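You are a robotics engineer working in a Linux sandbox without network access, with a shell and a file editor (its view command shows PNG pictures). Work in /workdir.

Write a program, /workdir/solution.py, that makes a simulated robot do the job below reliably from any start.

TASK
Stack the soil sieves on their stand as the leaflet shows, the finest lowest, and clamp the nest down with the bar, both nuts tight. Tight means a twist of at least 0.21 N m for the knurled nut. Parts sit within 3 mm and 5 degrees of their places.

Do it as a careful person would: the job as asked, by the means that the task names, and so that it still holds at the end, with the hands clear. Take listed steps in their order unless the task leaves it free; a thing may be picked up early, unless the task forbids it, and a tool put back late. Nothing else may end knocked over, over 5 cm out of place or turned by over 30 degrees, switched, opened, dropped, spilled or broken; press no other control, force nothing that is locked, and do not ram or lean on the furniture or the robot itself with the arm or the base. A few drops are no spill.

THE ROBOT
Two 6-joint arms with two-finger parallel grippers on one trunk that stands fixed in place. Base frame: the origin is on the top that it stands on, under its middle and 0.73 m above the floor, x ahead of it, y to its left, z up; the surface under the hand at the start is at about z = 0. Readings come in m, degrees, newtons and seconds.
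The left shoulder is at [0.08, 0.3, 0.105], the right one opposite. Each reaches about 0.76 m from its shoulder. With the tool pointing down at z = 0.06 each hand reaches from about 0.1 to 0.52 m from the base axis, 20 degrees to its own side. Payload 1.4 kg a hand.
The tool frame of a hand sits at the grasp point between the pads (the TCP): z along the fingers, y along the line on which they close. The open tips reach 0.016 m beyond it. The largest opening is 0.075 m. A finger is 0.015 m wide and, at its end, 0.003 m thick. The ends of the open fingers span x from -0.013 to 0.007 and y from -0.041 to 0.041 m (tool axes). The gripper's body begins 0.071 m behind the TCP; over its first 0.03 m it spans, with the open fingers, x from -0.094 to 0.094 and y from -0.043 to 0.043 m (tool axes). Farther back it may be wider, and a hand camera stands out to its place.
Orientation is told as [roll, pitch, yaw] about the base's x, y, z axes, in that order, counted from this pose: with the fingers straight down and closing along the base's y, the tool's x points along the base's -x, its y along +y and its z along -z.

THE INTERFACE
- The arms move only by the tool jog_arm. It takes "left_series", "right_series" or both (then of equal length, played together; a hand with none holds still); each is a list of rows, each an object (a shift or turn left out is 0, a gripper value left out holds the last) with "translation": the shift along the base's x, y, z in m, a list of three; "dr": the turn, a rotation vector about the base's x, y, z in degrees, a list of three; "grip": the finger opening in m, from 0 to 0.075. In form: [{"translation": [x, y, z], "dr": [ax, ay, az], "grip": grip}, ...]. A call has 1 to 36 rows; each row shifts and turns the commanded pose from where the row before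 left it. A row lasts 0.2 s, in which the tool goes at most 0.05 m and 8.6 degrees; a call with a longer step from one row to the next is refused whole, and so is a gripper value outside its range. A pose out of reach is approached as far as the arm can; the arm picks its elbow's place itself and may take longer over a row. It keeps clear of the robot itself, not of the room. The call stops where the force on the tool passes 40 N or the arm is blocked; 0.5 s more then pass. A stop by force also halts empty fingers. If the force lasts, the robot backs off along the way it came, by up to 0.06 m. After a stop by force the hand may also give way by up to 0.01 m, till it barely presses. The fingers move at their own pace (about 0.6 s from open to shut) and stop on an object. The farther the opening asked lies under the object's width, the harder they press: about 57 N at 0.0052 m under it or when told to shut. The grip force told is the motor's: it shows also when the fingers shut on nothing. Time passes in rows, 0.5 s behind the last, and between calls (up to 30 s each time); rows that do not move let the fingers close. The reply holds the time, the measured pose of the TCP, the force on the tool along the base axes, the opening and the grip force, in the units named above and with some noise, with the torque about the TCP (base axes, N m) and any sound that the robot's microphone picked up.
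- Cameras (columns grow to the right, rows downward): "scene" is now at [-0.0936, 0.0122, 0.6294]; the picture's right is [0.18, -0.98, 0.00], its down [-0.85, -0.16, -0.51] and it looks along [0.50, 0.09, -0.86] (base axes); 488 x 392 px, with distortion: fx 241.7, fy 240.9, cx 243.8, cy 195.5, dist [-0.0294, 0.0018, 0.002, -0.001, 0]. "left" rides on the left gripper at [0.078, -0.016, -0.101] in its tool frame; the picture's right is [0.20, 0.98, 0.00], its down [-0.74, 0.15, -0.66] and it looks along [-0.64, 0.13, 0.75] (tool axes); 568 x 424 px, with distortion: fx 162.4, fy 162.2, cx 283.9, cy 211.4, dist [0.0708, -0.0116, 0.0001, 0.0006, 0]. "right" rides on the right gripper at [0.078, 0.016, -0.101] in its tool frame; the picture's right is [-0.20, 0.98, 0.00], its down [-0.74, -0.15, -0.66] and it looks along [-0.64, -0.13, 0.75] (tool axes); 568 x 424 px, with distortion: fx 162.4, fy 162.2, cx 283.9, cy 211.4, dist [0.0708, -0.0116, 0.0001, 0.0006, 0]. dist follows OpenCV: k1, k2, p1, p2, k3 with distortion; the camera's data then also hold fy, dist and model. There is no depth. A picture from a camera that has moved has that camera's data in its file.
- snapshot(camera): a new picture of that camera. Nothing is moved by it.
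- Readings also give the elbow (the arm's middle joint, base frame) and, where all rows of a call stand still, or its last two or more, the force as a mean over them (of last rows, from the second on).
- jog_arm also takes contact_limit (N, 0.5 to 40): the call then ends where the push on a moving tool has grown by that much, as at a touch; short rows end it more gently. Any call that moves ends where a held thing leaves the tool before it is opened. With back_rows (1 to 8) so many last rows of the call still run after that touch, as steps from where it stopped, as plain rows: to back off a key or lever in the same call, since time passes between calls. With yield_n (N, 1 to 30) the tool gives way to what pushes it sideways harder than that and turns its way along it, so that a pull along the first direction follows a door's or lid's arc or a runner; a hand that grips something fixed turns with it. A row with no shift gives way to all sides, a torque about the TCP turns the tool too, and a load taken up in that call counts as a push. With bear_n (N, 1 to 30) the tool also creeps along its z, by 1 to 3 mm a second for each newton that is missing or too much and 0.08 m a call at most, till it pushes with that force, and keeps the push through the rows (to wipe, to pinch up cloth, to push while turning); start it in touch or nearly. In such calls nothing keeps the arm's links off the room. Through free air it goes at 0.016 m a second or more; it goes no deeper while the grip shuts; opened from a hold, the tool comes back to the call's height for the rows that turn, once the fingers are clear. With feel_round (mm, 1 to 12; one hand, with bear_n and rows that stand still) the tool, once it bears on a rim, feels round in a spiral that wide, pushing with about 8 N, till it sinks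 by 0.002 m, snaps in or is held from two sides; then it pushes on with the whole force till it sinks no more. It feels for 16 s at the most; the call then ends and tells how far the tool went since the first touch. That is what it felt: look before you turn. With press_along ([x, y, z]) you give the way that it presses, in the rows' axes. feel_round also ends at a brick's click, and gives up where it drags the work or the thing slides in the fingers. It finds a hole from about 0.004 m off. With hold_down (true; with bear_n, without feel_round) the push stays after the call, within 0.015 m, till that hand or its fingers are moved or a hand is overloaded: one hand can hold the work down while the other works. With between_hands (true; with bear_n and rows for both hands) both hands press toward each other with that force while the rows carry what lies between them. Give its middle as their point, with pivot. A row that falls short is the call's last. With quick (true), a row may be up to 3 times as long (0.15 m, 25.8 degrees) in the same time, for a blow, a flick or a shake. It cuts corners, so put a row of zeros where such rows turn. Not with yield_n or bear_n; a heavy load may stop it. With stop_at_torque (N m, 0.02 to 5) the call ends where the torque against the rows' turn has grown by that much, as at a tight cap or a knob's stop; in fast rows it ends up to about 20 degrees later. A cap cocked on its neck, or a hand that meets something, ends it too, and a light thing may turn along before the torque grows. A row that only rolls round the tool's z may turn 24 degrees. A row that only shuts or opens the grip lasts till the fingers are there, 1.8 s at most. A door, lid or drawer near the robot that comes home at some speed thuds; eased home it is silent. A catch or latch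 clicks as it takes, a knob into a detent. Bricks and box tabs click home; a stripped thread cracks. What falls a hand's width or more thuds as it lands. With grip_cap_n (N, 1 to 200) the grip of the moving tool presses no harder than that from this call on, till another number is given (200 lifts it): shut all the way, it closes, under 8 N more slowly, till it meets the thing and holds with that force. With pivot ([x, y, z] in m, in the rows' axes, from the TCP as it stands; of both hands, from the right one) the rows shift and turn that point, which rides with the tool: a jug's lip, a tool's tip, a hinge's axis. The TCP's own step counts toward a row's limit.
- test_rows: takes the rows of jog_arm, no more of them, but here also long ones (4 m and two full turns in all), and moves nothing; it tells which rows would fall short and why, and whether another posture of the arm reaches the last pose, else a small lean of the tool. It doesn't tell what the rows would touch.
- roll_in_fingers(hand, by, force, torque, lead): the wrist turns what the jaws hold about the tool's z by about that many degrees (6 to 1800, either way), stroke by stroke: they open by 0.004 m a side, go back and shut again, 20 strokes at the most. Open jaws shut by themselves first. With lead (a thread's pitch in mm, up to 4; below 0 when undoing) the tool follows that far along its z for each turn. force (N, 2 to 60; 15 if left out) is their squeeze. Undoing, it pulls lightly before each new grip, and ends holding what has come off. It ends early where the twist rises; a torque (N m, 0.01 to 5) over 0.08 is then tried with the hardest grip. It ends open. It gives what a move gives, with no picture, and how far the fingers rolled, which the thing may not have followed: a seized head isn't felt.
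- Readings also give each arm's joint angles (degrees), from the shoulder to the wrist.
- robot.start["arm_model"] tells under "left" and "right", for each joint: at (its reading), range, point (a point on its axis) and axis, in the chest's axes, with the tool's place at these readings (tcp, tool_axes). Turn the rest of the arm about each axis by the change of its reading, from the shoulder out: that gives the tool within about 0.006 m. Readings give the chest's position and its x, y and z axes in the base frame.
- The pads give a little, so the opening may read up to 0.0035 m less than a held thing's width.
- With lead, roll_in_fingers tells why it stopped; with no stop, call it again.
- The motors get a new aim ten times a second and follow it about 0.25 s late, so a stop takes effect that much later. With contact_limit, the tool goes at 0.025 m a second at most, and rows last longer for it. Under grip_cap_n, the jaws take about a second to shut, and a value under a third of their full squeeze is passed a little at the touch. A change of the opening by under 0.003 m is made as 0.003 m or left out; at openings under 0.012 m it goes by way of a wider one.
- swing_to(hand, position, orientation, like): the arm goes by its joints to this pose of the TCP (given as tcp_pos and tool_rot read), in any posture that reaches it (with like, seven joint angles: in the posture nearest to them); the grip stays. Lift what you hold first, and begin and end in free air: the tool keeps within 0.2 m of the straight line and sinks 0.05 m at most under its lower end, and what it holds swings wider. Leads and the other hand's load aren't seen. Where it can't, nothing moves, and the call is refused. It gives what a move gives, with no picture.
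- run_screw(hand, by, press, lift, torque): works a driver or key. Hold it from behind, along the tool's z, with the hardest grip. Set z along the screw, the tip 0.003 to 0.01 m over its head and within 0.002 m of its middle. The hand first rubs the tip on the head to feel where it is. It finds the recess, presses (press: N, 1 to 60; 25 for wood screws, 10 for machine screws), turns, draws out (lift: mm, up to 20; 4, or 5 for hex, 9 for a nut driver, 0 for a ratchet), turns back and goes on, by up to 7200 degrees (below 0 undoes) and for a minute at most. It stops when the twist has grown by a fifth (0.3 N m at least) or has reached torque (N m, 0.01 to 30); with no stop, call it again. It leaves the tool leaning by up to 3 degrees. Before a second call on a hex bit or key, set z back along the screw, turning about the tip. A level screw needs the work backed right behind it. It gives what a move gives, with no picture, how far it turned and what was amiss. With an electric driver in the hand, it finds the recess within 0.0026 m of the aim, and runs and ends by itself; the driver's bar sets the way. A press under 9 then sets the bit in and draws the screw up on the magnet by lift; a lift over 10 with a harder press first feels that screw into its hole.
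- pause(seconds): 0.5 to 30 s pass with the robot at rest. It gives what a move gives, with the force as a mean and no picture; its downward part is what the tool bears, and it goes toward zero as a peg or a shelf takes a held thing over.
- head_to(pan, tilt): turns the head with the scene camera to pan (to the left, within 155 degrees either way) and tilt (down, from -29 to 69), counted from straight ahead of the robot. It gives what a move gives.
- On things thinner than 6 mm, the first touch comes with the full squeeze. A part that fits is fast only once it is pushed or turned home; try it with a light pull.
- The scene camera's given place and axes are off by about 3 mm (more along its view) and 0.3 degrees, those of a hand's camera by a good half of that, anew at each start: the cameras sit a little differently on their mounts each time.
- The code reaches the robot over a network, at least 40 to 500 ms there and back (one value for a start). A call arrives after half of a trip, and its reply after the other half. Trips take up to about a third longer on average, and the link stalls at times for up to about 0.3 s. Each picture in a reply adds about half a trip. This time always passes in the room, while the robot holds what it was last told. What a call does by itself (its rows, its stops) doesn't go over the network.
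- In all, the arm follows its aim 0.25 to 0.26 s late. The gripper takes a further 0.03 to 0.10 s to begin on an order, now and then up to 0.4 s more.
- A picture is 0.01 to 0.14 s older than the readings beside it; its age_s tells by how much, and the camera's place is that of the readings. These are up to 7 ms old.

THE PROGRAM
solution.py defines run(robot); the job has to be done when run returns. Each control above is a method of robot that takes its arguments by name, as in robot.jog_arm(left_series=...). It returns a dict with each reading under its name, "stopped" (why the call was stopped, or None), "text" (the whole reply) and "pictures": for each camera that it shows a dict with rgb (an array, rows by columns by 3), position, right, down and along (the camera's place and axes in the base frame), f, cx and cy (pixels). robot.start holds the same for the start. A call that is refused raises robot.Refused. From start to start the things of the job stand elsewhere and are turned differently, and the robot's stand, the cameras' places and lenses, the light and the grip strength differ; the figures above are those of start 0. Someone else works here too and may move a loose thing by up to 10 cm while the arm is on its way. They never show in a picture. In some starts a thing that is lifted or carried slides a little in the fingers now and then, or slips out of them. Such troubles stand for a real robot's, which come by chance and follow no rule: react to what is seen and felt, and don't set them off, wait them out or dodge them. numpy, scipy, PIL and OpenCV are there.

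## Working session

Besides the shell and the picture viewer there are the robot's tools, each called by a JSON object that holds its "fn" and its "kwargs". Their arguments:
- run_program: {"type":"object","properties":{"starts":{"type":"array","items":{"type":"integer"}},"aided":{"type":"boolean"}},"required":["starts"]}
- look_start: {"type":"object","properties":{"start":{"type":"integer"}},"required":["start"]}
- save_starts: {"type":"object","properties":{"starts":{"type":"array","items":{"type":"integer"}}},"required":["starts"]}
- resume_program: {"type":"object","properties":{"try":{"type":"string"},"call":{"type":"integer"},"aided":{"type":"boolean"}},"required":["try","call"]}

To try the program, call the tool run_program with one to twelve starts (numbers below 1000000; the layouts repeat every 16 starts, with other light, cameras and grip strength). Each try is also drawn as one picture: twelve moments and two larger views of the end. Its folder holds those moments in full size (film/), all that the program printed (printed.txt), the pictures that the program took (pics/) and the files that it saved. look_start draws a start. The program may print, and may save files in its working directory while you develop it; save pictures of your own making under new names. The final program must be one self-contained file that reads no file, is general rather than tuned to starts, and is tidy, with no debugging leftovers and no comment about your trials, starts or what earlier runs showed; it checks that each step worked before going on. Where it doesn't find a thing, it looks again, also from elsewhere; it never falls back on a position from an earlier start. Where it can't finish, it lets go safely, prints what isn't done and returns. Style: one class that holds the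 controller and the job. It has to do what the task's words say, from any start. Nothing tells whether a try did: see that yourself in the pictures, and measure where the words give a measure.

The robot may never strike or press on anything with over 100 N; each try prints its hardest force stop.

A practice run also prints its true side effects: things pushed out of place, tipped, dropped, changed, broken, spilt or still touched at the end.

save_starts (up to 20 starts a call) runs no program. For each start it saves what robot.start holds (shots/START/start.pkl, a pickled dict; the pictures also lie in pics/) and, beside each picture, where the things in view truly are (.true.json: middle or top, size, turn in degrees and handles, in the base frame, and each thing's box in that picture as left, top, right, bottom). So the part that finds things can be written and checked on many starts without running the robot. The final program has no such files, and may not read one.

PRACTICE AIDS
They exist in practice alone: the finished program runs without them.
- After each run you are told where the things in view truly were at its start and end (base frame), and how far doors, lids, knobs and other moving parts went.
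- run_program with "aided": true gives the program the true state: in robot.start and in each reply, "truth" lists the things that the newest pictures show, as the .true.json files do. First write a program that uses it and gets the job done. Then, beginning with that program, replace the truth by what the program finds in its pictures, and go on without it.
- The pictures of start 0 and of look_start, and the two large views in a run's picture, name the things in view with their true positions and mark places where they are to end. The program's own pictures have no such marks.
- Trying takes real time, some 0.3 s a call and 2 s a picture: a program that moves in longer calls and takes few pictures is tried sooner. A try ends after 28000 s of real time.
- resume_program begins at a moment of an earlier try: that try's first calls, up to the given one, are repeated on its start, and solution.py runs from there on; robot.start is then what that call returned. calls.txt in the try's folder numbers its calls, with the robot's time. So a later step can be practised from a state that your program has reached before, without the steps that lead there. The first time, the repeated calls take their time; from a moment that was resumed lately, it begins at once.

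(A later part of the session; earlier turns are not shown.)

View /workdir/dev/ends.png

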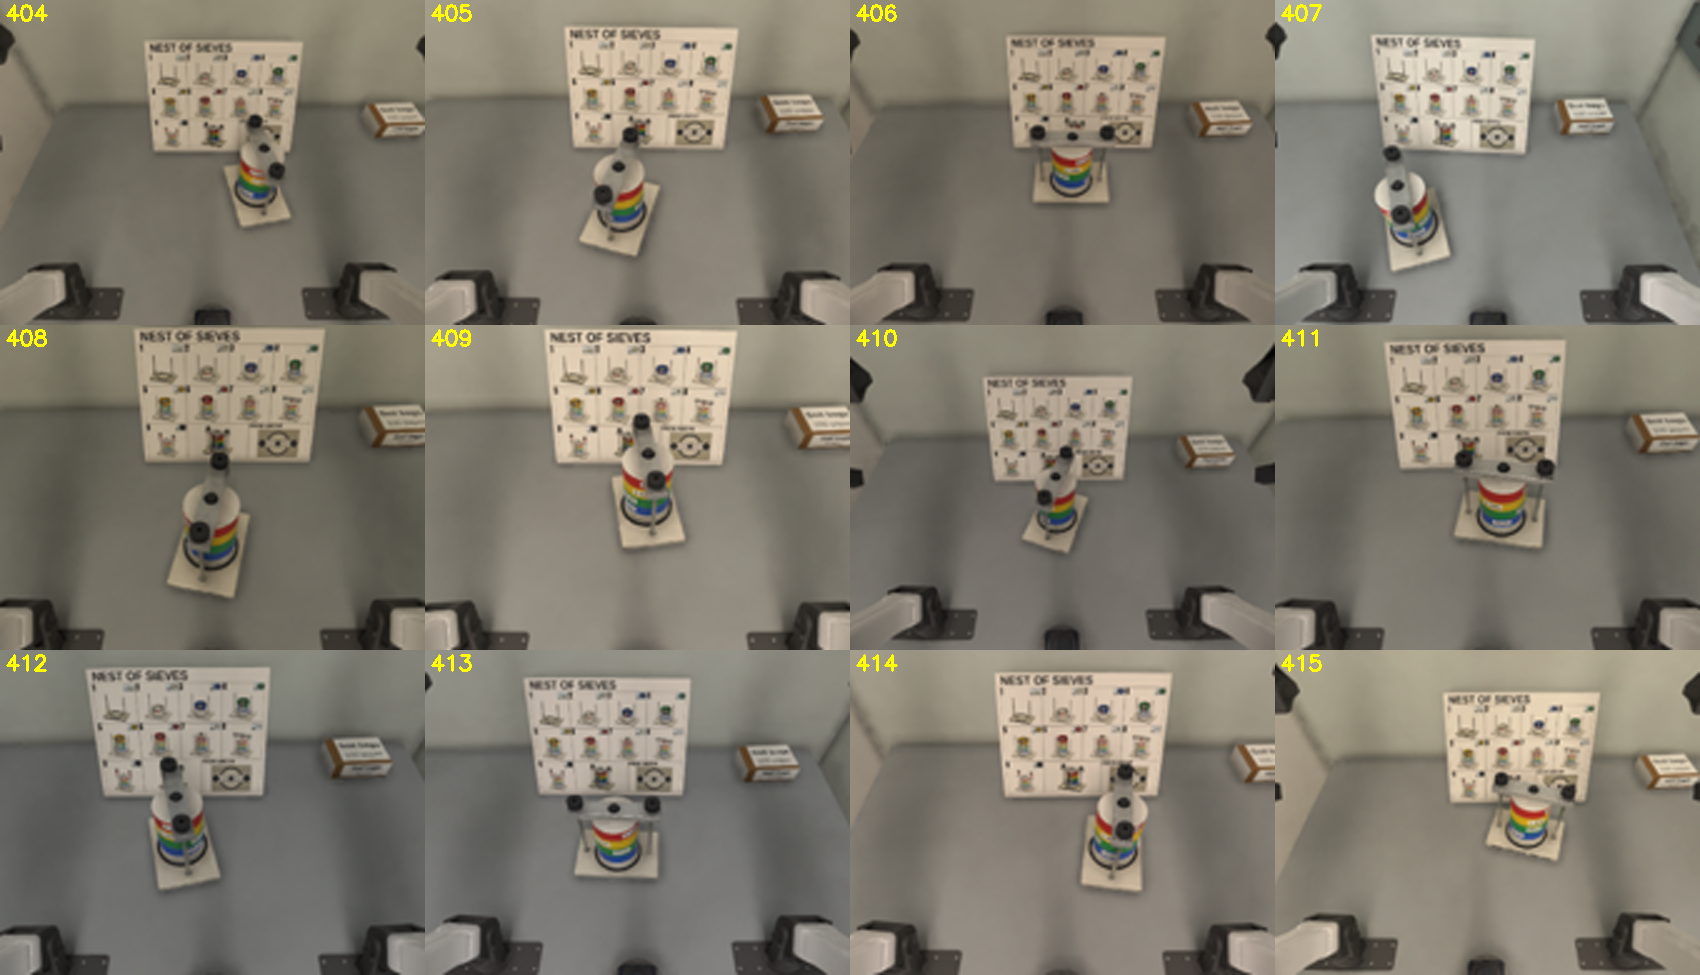

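View /workdir/runs/047_start412/film.png

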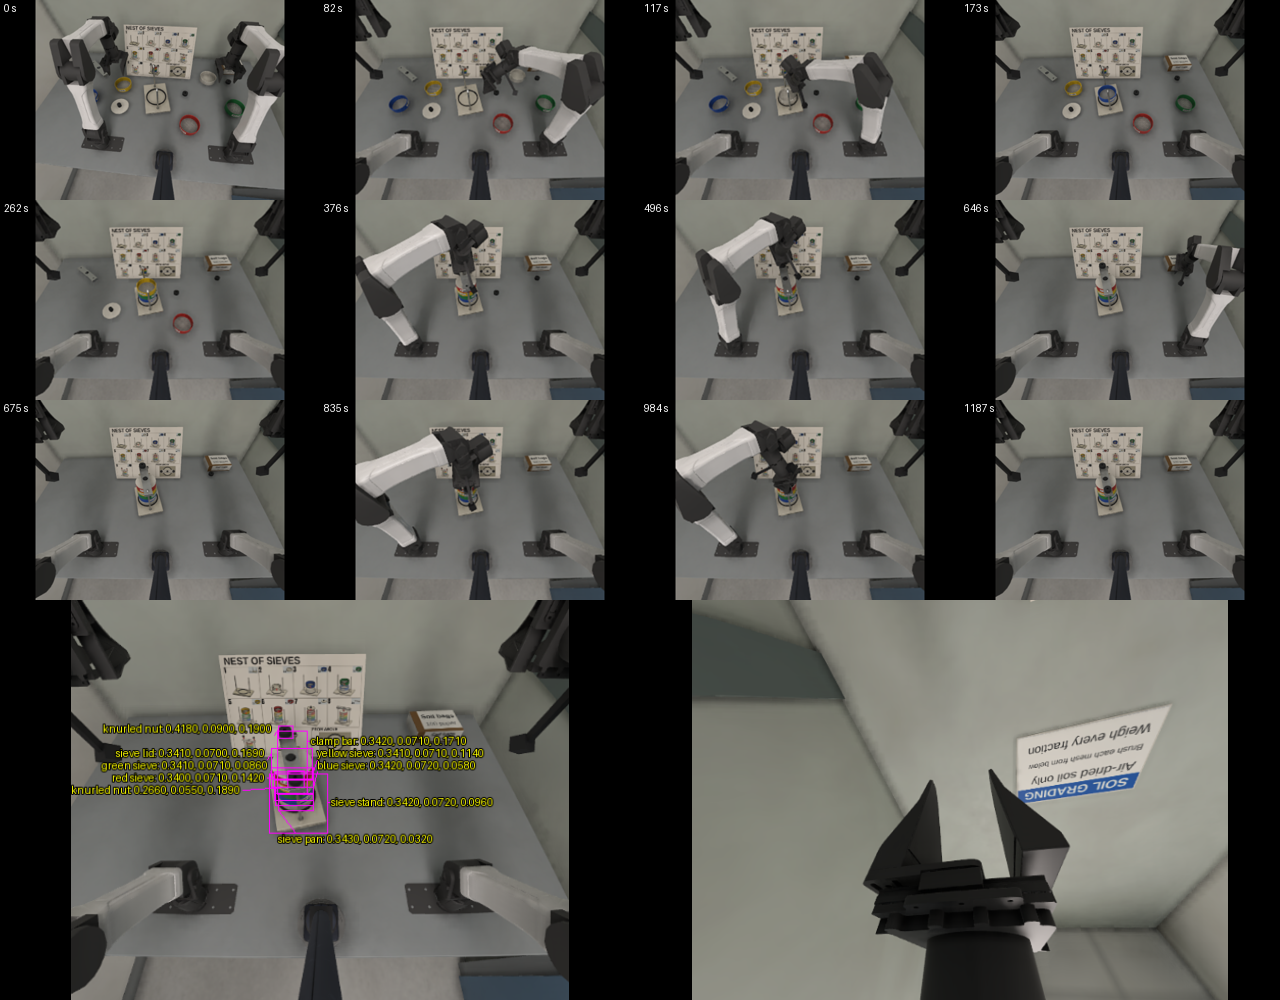

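{"fn": "run_program", "kwargs": {"starts": [416,417,418,419,420,421,422,423,424,425,426,427]}}

```text
start 416: the program ran to its end; ended at 1251 s after 555 calls; force stops 0; side effects: none; picture: runs/048_start416/film.png
truly, at the start (base frame, m): sieve stand middle [0.378, 0.066, 0.096], turned 110.0 degrees; sieve pan middle [0.417, -0.164, 0.015], turned -86.0 degrees; blue sieve middle [0.183, 0.515, 0.018], turned -82.0 degrees; green sieve middle [0.264, -0.362, 0.018], turned 160.0 degrees; yellow sieve middle [0.407, 0.345, 0.018], turned -102.0 degrees; red sieve middle [0.18, -0.127, 0.018], turned -139.0 degrees; sieve lid middle [0.156, 0.194, 0.017], turned 94.0 degrees; clamp bar middle [0.501, 0.517, 0.008], turned -153.0 degrees; knurled nut middle [0.623, -0.271, 0.01], turned -139.0 degrees; knurled nut middle [0.386, -0.397, 0.01], turned -16.0 degrees; soil bag packet middle [0.64, -0.4, 0.025], turned -86.0 degrees; sieve leaflet middle [0.624, 0.101, 0.133], turned -90.0 degrees
truly, at the end (base frame, m): sieve stand middle [0.377, 0.066, 0.096], turned 110.0 degrees; sieve pan middle [0.378, 0.065, 0.032], turned -66.0 degrees; blue sieve middle [0.378, 0.065, 0.058], turned 154.0 degrees; green sieve middle [0.378, 0.065, 0.086], turned -74.0 degrees; yellow sieve middle [0.378, 0.064, 0.114], turned -142.0 degrees; red sieve middle [0.379, 0.065, 0.142], turned -103.0 degrees; sieve lid middle [0.379, 0.066, 0.169], turned 29.0 degrees; clamp bar middle [0.378, 0.066, 0.171], turned 110.0 degrees; knurled nut middle [0.404, -0.008, 0.189], turned 149.0 degrees; knurled nut middle [0.351, 0.139, 0.19], turned 89.0 degrees
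The nest is stacked and clamped.

start 417: the program ran to its end; ended at 1188 s after 599 calls; force stops 0; side effects: none; picture: runs/048_start417/film.png
truly, at the start (base frame, m): sieve stand middle [0.384, -0.078, 0.096], turned 99.0 degrees; sieve pan middle [0.43, -0.332, 0.015], turned -105.0 degrees; blue sieve middle [0.465, 0.389, 0.018], turned 46.0 degrees; green sieve middle [0.245, -0.514, 0.018], turned 92.0 degrees; yellow sieve middle [0.473, 0.174, 0.018], turned -111.0 degrees; red sieve middle [0.246, -0.3, 0.018], turned 92.0 degrees; sieve lid middle [0.124, -0.074, 0.017], turned -95.0 degrees; clamp bar middle [0.21, 0.127, 0.008], turned -177.0 degrees; knurled nut middle [0.414, -0.539, 0.01], turned 101.0 degrees; knurled nut middle [0.45, -0.453, 0.01], turned 92.0 degrees; sieve leaflet middle [0.619, -0.144, 0.133], turned -91.0 degrees; soil bag packet middle [0.64, -0.6, 0.025], turned -86.0 degrees
truly, at the end (base frame, m): sieve stand middle [0.384, -0.078, 0.096], turned 99.0 degrees; sieve pan middle [0.385, -0.079, 0.032], turned -12.0 degrees; blue sieve middle [0.385, -0.08, 0.058], turned -18.0 degrees; green sieve middle [0.385, -0.079, 0.086], turned -136.0 degrees; yellow sieve middle [0.384, -0.078, 0.114], turned -144.0 degrees; red sieve middle [0.384, -0.078, 0.142], turned 150.0 degrees; sieve lid middle [0.384, -0.079, 0.169], turned -128.0 degrees; clamp bar middle [0.383, -0.078, 0.171], turned 99.0 degrees; knurled nut middle [0.396, -0.155, 0.19], turned -151.0 degrees; knurled nut middle [0.373, -0.001, 0.189], turned -30.0 degrees
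The nest is stacked and clamped.

start 418: the program ran to its end; ended at 1246 s after 584 calls; force stops 0; side effects: none; picture: runs/048_start418/film.png
truly, at the start (base frame, m): sieve stand middle [0.28, -0.013, 0.096], turned -176.0 degrees; sieve pan middle [0.416, -0.244, 0.015], turned -87.0 degrees; blue sieve middle [0.287, 0.361, 0.018], turned -77.0 degrees; green sieve middle [0.403, -0.509, 0.018], turned -119.0 degrees; yellow sieve middle [0.396, 0.222, 0.018], turned -90.0 degrees; red sieve middle [0.19, -0.219, 0.018], turned -102.0 degrees; sieve lid middle [0.225, 0.152, 0.017], turned -81.0 degrees; clamp bar middle [0.525, 0.39, 0.008], turned -161.0 degrees; knurled nut middle [0.328, -0.373, 0.01], turned 149.0 degrees; knurled nut middle [0.532, -0.209, 0.01], turned 11.0 degrees; sieve leaflet middle [0.611, 0.068, 0.133], turned -90.0 degrees; soil bag packet middle [0.64, -0.5, 0.025], turned -86.0 degrees
truly, at the end (base frame, m): sieve stand middle [0.28, -0.013, 0.096], turned -176.0 degrees; sieve pan middle [0.281, -0.013, 0.032], turned -66.0 degrees; blue sieve middle [0.281, -0.013, 0.058], turned -85.0 degrees; green sieve middle [0.281, -0.013, 0.086], turned -61.0 degrees; yellow sieve middle [0.281, -0.014, 0.114], turned -119.0 degrees; red sieve middle [0.28, -0.013, 0.142], turned -83.0 degrees; sieve lid middle [0.28, -0.012, 0.169], turned -101.0 degrees; clamp bar middle [0.281, -0.013, 0.171], turned -176.0 degrees; knurled nut middle [0.203, -0.019, 0.19], turned -72.0 degrees; knurled nut middle [0.358, -0.008, 0.189], turned -95.0 degrees
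The nest is stacked and clamped.

start 419: the program ran to its end; ended at 1263 s after 601 calls; force stops 0; side effects: none; picture: runs/048_start419/film.png
truly, at the start (base frame, m): sieve stand middle [0.248, -0.031, 0.096], turned 9.0 degrees; sieve pan middle [0.407, -0.205, 0.015], turned -7.0 degrees; blue sieve middle [0.252, 0.295, 0.018], turned -147.0 degrees; green sieve middle [0.24, -0.359, 0.018], turned -7.0 degrees; yellow sieve middle [0.42, 0.145, 0.018], turned 67.0 degrees; red sieve middle [0.156, -0.201, 0.018], turned 7.0 degrees; sieve lid middle [0.18, 0.133, 0.017], turned 23.0 degrees; clamp bar middle [0.579, 0.342, 0.008], turned -148.0 degrees; knurled nut middle [0.301, -0.487, 0.01], turned 52.0 degrees; knurled nut middle [0.392, -0.301, 0.01], turned -9.0 degrees; soil bag packet middle [0.64, -0.5, 0.025], turned -86.0 degrees; sieve leaflet middle [0.613, -0.03, 0.133], turned -89.0 degrees
truly, at the end (base frame, m): sieve stand middle [0.248, -0.031, 0.096], turned 9.0 degrees; sieve pan middle [0.248, -0.031, 0.032], turned 4.0 degrees; blue sieve middle [0.249, -0.03, 0.058], turned -121.0 degrees; green sieve middle [0.248, -0.03, 0.086], turned -3.0 degrees; yellow sieve middle [0.249, -0.03, 0.114], turned 57.0 degrees; red sieve middle [0.249, -0.031, 0.142], turned 28.0 degrees; sieve lid middle [0.249, -0.031, 0.169], turned 1.0 degrees; clamp bar middle [0.249, -0.031, 0.171], turned 9.0 degrees; knurled nut middle [0.171, -0.043, 0.19], turned -155.0 degrees; knurled nut middle [0.325, -0.019, 0.189], turned -104.0 degrees
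The nest is stacked and clamped.

start 420: the program ran to its end; ended at 1119 s after 593 calls; force stops 0; side effects: none; picture: runs/048_start420/film.png
truly, at the start (base frame, m): sieve stand middle [0.357, -0.117, 0.096], turned 11.0 degrees; sieve pan middle [0.614, -0.427, 0.015], turned 154.0 degrees; blue sieve middle [0.215, 0.238, 0.018], turned -92.0 degrees; green sieve middle [0.16, -0.44, 0.018], turned 81.0 degrees; yellow sieve middle [0.432, 0.094, 0.018], turned 100.0 degrees; red sieve middle [0.334, -0.305, 0.018], turned -141.0 degrees; sieve lid middle [0.257, 0.084, 0.017], turned 145.0 degrees; clamp bar middle [0.531, 0.288, 0.008], turned -29.0 degrees; knurled nut middle [0.289, -0.466, 0.01], turned -65.0 degrees; knurled nut middle [0.354, -0.527, 0.01], turned 152.0 degrees; sieve leaflet middle [0.611, -0.03, 0.133], turned -90.0 degrees; soil bag packet middle [0.64, -0.6, 0.025], turned -86.0 degrees
truly, at the end (base frame, m): sieve stand middle [0.357, -0.117, 0.096], turned 11.0 degrees; sieve pan middle [0.357, -0.117, 0.032], turned -163.0 degrees; blue sieve middle [0.357, -0.117, 0.058], turned -136.0 degrees; green sieve middle [0.357, -0.117, 0.086], turned 163.0 degrees; yellow sieve middle [0.357, -0.118, 0.114], turned 86.0 degrees; red sieve middle [0.357, -0.117, 0.142], turned -105.0 degrees; sieve lid middle [0.357, -0.116, 0.169], turned 113.0 degrees; clamp bar middle [0.357, -0.116, 0.171], turned -169.0 degrees; knurled nut middle [0.433, -0.102, 0.189], turned -148.0 degrees; knurled nut middle [0.28, -0.133, 0.19], turned -82.0 degrees
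The nest is stacked and clamped.

start 421: the program ran to its end; ended at 1211 s after 613 calls; force stops 0; side effects: none; picture: runs/048_start421/film.png
truly, at the start (base frame, m): sieve stand middle [0.296, 0.039, 0.096], turned -17.0 degrees; sieve pan middle [0.423, -0.318, 0.015], turned -96.0 degrees; blue sieve middle [0.255, 0.407, 0.018], turned -90.0 degrees; green sieve middle [0.254, -0.317, 0.018], turned -178.0 degrees; yellow sieve middle [0.419, 0.225, 0.018], turned -81.0 degrees; red sieve middle [0.183, -0.133, 0.018], turned 18.0 degrees; sieve lid middle [0.249, 0.219, 0.017], turned -90.0 degrees; clamp bar middle [0.406, 0.534, 0.008], turned 9.0 degrees; knurled nut middle [0.534, -0.45, 0.01], turned -95.0 degrees; soil bag packet middle [0.64, -0.45, 0.025], turned -86.0 degrees; sieve leaflet middle [0.611, -0.029, 0.133], turned -91.0 degrees
truly, at the end (base frame, m): sieve stand middle [0.296, 0.039, 0.096], turned -17.0 degrees; sieve pan middle [0.297, 0.038, 0.032], turned -98.0 degrees; blue sieve middle [0.297, 0.039, 0.058], turned -137.0 degrees; green sieve middle [0.298, 0.039, 0.086], turned 136.0 degrees; yellow sieve middle [0.298, 0.038, 0.114], turned -109.0 degrees; red sieve middle [0.297, 0.038, 0.142], turned 44.0 degrees; sieve lid middle [0.297, 0.038, 0.169], turned -130.0 degrees; clamp bar middle [0.296, 0.039, 0.171], turned -17.0 degrees; knurled nut middle [0.371, 0.016, 0.19], turned 32.0 degrees; knurled nut middle [0.222, 0.062, 0.189], turned -153.0 degrees
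Could not fit the green yet: the green was not where it had been.
The nest is stacked and clamped.

start 422: the program ran to its end; ended at 1432 s after 609 calls; force stops 0; side effects: none; picture: runs/048_start422/film.png
truly, at the start (base frame, m): sieve stand middle [0.39, -0.018, 0.096], turned 90.0 degrees; sieve pan middle [0.437, -0.53, 0.015], turned -44.0 degrees; blue sieve middle [0.219, 0.348, 0.018], turned -92.0 degrees; green sieve middle [0.228, -0.372, 0.018], turned 120.0 degrees; yellow sieve middle [0.391, 0.159, 0.018], turned -87.0 degrees; red sieve middle [0.273, -0.199, 0.018], turned -73.0 degrees; sieve lid middle [0.251, 0.214, 0.017], turned -168.0 degrees; clamp bar middle [0.47, 0.364, 0.008], turned 87.0 degrees; knurled nut middle [0.499, -0.35, 0.01], turned -76.0 degrees; knurled nut middle [0.434, -0.36, 0.01], turned 94.0 degrees; sieve leaflet middle [0.624, -0.056, 0.133], turned -90.0 degrees; soil bag packet middle [0.64, -0.5, 0.025], turned -86.0 degrees
truly, at the end (base frame, m): sieve stand middle [0.39, -0.018, 0.096], turned 90.0 degrees; sieve pan middle [0.39, -0.019, 0.032], turned 46.0 degrees; blue sieve middle [0.389, -0.019, 0.058], turned 149.0 degrees; green sieve middle [0.39, -0.018, 0.086], turned -123.0 degrees; yellow sieve middle [0.39, -0.018, 0.114], turned -88.0 degrees; red sieve middle [0.39, -0.017, 0.142], turned -57.0 degrees; sieve lid middle [0.39, -0.018, 0.169], turned 162.0 degrees; clamp bar middle [0.389, -0.019, 0.171], turned -90.0 degrees; knurled nut middle [0.39, 0.06, 0.189], turned -160.0 degrees; knurled nut middle [0.39, -0.096, 0.19], turned 166.0 degrees
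Could not fit the bar yet: the bar does not go right down.
Could not fit the bar yet: the bar does not go right down.
The nest is stacked and clamped.

start 423: the program ran to its end; ended at 1177 s after 589 calls; force stops 0; side effects: none; picture: runs/048_start423/film.png
truly, at the start (base frame, m): sieve stand middle [0.247, 0.179, 0.096], turned 17.0 degrees; sieve pan middle [0.406, -0.02, 0.015], turned -12.0 degrees; blue sieve middle [0.381, 0.58, 0.018], turned -28.0 degrees; green sieve middle [0.171, -0.161, 0.018], turned -98.0 degrees; yellow sieve middle [0.422, 0.411, 0.018], turned -82.0 degrees; red sieve middle [0.157, -0.01, 0.018], turned 40.0 degrees; sieve lid middle [0.281, 0.38, 0.017], turned -108.0 degrees; clamp bar middle [0.586, 0.594, 0.008], turned 130.0 degrees; knurled nut middle [0.368, -0.137, 0.01], turned -99.0 degrees; knurled nut middle [0.607, -0.157, 0.01], turned -112.0 degrees; soil bag packet middle [0.64, -0.3, 0.025], turned -86.0 degrees; sieve leaflet middle [0.604, 0.096, 0.133], turned -93.0 degrees
truly, at the end (base frame, m): sieve stand middle [0.247, 0.18, 0.096], turned 16.0 degrees; sieve pan middle [0.247, 0.18, 0.032], turned 39.0 degrees; blue sieve middle [0.247, 0.18, 0.058], turned -67.0 degrees; green sieve middle [0.248, 0.18, 0.086], turned -28.0 degrees; yellow sieve middle [0.248, 0.179, 0.114], turned -126.0 degrees; red sieve middle [0.249, 0.179, 0.142], turned 86.0 degrees; sieve lid middle [0.249, 0.178, 0.169], turned -176.0 degrees; clamp bar middle [0.247, 0.179, 0.171], turned -164.0 degrees; knurled nut middle [0.322, 0.202, 0.19], turned -4.0 degrees; knurled nut middle [0.172, 0.158, 0.189], turned 35.0 degrees
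The nest is stacked and clamped.

start 424: the program ran to its end; ended at 1168 s after 560 calls; force stops 0; side effects: none; picture: runs/048_start424/film.png
truly, at the start (base frame, m): sieve stand middle [0.264, 0.003, 0.096], turned 168.0 degrees; sieve pan middle [0.437, -0.199, 0.015], turned -71.0 degrees; blue sieve middle [0.34, 0.426, 0.018], turned -95.0 degrees; green sieve middle [0.218, -0.363, 0.018], turned 23.0 degrees; yellow sieve middle [0.375, 0.227, 0.018], turned -71.0 degrees; red sieve middle [0.216, -0.171, 0.018], turned -146.0 degrees; sieve lid middle [0.215, 0.197, 0.017], turned -85.0 degrees; clamp bar middle [0.59, 0.326, 0.008], turned 59.0 degrees; knurled nut middle [0.412, -0.418, 0.01], turned -125.0 degrees; knurled nut middle [0.383, -0.522, 0.01], turned -45.0 degrees; soil bag packet middle [0.64, -0.5, 0.025], turned -86.0 degrees; sieve leaflet middle [0.62, -0.039, 0.133], turned -90.0 degrees
truly, at the end (base frame, m): sieve stand middle [0.265, 0.003, 0.096], turned 168.0 degrees; sieve pan middle [0.266, 0.003, 0.032], turned -82.0 degrees; blue sieve middle [0.266, 0.004, 0.058], turned -166.0 degrees; green sieve middle [0.265, 0.003, 0.086], turned 12.0 degrees; yellow sieve middle [0.266, 0.003, 0.114], turned -112.0 degrees; red sieve middle [0.265, 0.003, 0.142], turned -139.0 degrees; sieve lid middle [0.264, 0.003, 0.169], turned -103.0 degrees; clamp bar middle [0.265, 0.002, 0.171], turned -12.0 degrees; knurled nut middle [0.188, 0.019, 0.189], turned -178.0 degrees; knurled nut middle [0.341, -0.014, 0.19], turned 87.0 degrees
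The nest is stacked and clamped.

start 425: the program ran to its end; ended at 1319 s after 743 calls; force stops 0; side effects: none; picture: runs/048_start425/film.png
truly, at the start (base frame, m): sieve stand middle [0.376, -0.019, 0.096], turned 9.0 degrees; sieve pan middle [0.427, -0.19, 0.015], turned -80.0 degrees; blue sieve middle [0.299, 0.362, 0.018], turned -133.0 degrees; green sieve middle [0.279, -0.448, 0.018], turned -28.0 degrees; yellow sieve middle [0.437, 0.134, 0.018], turned 89.0 degrees; red sieve middle [0.22, -0.229, 0.018], turned 70.0 degrees; sieve lid middle [0.153, 0.022, 0.017], turned 15.0 degrees; clamp bar middle [0.508, 0.307, 0.008], turned 177.0 degrees; knurled nut middle [0.511, -0.329, 0.01], turned 77.0 degrees; knurled nut middle [0.546, -0.258, 0.01], turned 133.0 degrees; soil bag packet middle [0.64, -0.5, 0.025], turned -86.0 degrees; sieve leaflet middle [0.617, -0.004, 0.133], turned -91.0 degrees
truly, at the end (base frame, m): sieve stand middle [0.377, -0.019, 0.096], turned 9.0 degrees; sieve pan middle [0.377, -0.019, 0.033], turned -79.0 degrees; blue sieve middle [0.377, -0.02, 0.058], turned -142.0 degrees; green sieve middle [0.377, -0.02, 0.086], turned 47.0 degrees; yellow sieve middle [0.377, -0.019, 0.114], turned 79.0 degrees; red sieve middle [0.377, -0.019, 0.142], turned 102.0 degrees; sieve lid middle [0.377, -0.018, 0.169], turned -19.0 degrees; clamp bar middle [0.377, -0.018, 0.171], turned 9.0 degrees; knurled nut middle [0.299, -0.031, 0.19], turned 163.0 degrees; knurled nut middle [0.454, -0.007, 0.189], turned 8.0 degrees
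Could not fit the bar yet: the bar does not go right down.
Could not fit the bar yet: the bar does not go right down.
Could not fit the bar yet: the bar does not go right down.
Could not put on nut 1 yet: the nut 1 was not where it had been.
The nest is stacked and clamped.

start 426: the program ran to its end; ended at 1239 s after 609 calls; force stops 0; side effects: none; picture: runs/048_start426/film.png
truly, at the start (base frame, m): sieve stand middle [0.358, 0.014, 0.096], turned -18.0 degrees; sieve pan middle [0.43, -0.172, 0.015], turned -88.0 degrees; blue sieve middle [0.319, 0.347, 0.018], turned -88.0 degrees; green sieve middle [0.225, -0.43, 0.018], turned -20.0 degrees; yellow sieve middle [0.443, 0.207, 0.018], turned -84.0 degrees; red sieve middle [0.29, -0.229, 0.018], turned 175.0 degrees; sieve lid middle [0.292, 0.18, 0.017], turned -94.0 degrees; clamp bar middle [0.526, 0.444, 0.008], turned -25.0 degrees; knurled nut middle [0.138, -0.077, 0.01], turned 147.0 degrees; knurled nut middle [0.445, -0.384, 0.01], turned -12.0 degrees; soil bag packet middle [0.64, -0.5, 0.025], turned -86.0 degrees; sieve leaflet middle [0.612, 0.011, 0.133], turned -89.0 degrees
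truly, at the end (base frame, m): sieve stand middle [0.358, 0.014, 0.096], turned -18.0 degrees; sieve pan middle [0.359, 0.014, 0.032], turned -112.0 degrees; blue sieve middle [0.358, 0.014, 0.058], turned -132.0 degrees; green sieve middle [0.358, 0.014, 0.086], turned -13.0 degrees; yellow sieve middle [0.359, 0.014, 0.114], turned -116.0 degrees; red sieve middle [0.359, 0.015, 0.142], turned -173.0 degrees; sieve lid middle [0.359, 0.015, 0.169], turned -112.0 degrees; clamp bar middle [0.359, 0.014, 0.171], turned -18.0 degrees; knurled nut middle [0.284, 0.039, 0.189], turned -172.0 degrees; knurled nut middle [0.432, -0.01, 0.189], turned -65.0 degrees
Could not fit the bar yet: the bar was not where it had been.
The nest is stacked and clamped.

start 427: the program ran to its end; ended at 1028 s after 557 calls; force stops 0; side effects: none; picture: runs/048_start427/film.png
truly, at the start (base frame, m): sieve stand middle [0.35, -0.032, 0.096], turned 81.0 degrees; sieve pan middle [0.431, -0.224, 0.015], turned -91.0 degrees; blue sieve middle [0.338, 0.396, 0.018], turned 1.0 degrees; green sieve middle [0.339, -0.359, 0.018], turned -99.0 degrees; yellow sieve middle [0.304, 0.152, 0.018], turned -95.0 degrees; red sieve middle [0.182, -0.189, 0.018], turned 143.0 degrees; sieve lid middle [0.164, 0.039, 0.017], turned -68.0 degrees; clamp bar middle [0.536, 0.388, 0.008], turned -69.0 degrees; knurled nut middle [0.489, -0.315, 0.01], turned -127.0 degrees; knurled nut middle [0.607, -0.306, 0.01], turned 14.0 degrees; soil bag packet middle [0.64, -0.5, 0.025], turned -86.0 degrees; sieve leaflet middle [0.62, 0.026, 0.133], turned -89.0 degrees
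truly, at the end (base frame, m): sieve stand middle [0.351, -0.032, 0.096], turned 81.0 degrees; sieve pan middle [0.351, -0.032, 0.032], turned -52.0 degrees; blue sieve middle [0.351, -0.032, 0.058], turned -91.0 degrees; green sieve middle [0.351, -0.032, 0.086], turned -37.0 degrees; yellow sieve middle [0.351, -0.032, 0.114], turned -115.0 degrees; red sieve middle [0.352, -0.031, 0.142], turned 163.0 degrees; sieve lid middle [0.352, -0.031, 0.169], turned -102.0 degrees; clamp bar middle [0.351, -0.033, 0.171], turned -99.0 degrees; knurled nut middle [0.339, -0.109, 0.189], turned 108.0 degrees; knurled nut middle [0.362, 0.045, 0.19], turned 118.0 degrees
The nest is stacked and clamped.
```

```bash
cd /workdir && md5sum solution.py runs/047_start404/solution.py runs/048_start427/solution.py && for k in "not where it had been" "does not go right down" "left the tool" "out of the" "stacked and clamped" "Not done"; do echo "$k: $(grep -l "$k" runs/04[78]_*/printed.txt | wc -l) tries"; done; python3 - <<'E'
import cv2,glob,numpy as np
ims=[]
for f in sorted(glob.glob('/workdir/runs/048_*/film.png')):
    im=cv2.imread(f);t=im[400:600,995:1245];t=cv2.resize(t[20:150,40:210],(340,260),interpolation=cv2.INTER_CUBIC)
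    cv2.putText(t,f.split('start')[1][:3],(5,20),0,.7,(0,255,255),2);ims.append(t)
cv2.imwrite('/workdir/dev/ends2.png',np.vstack([np.hstack(ims[i:i+4]) for i in range(0,12,4)]))
E
```

```text
701f9634de7b4d091fcda9fb35eb29e4  solution.py
701f9634de7b4d091fcda9fb35eb29e4  runs/047_start404/solution.py
701f9634de7b4d091fcda9fb35eb29e4  runs/048_start427/solution.py
not where it had been: 9 tries
does not go right down: 3 tries
left the tool: 1 tries
out of the: 1 tries
stacked and clamped: 24 tries
Not done: 0 tries
```

View /workdir/dev/ends2.png

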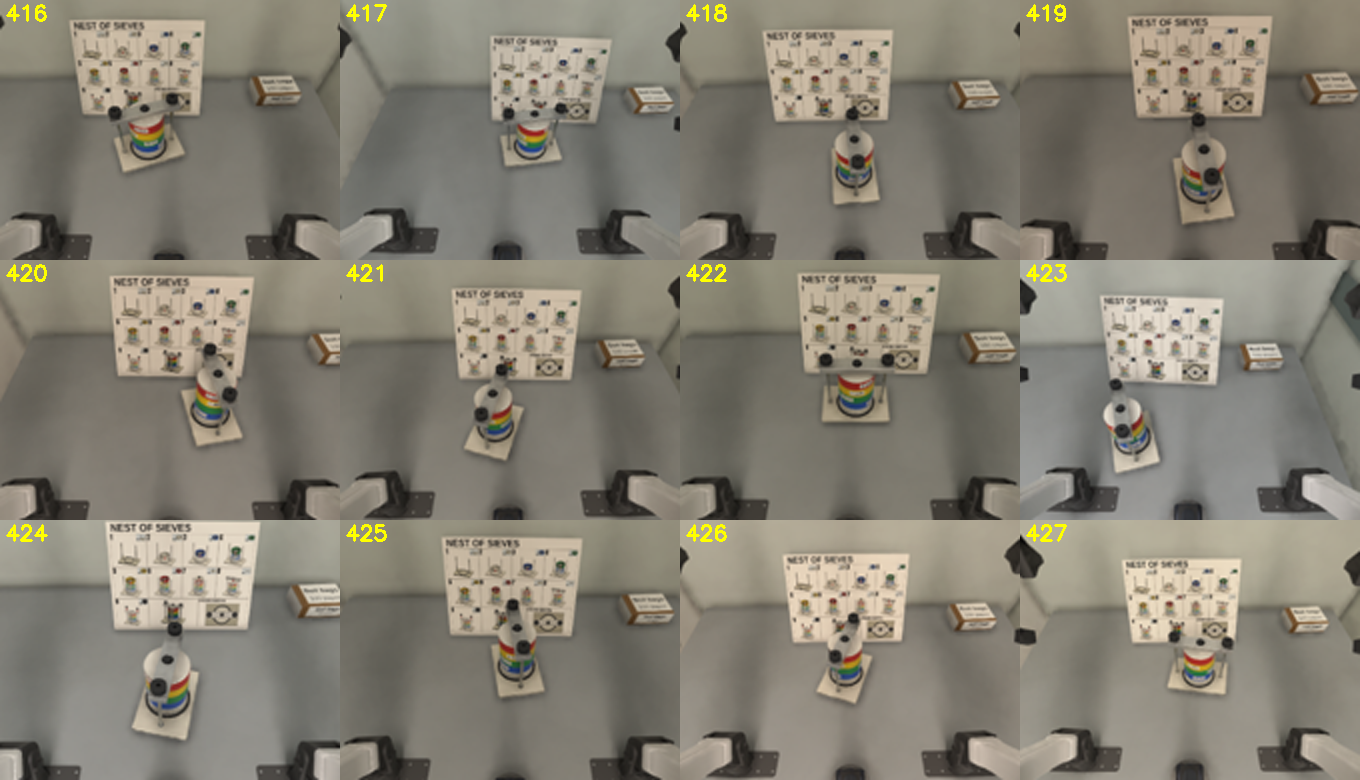

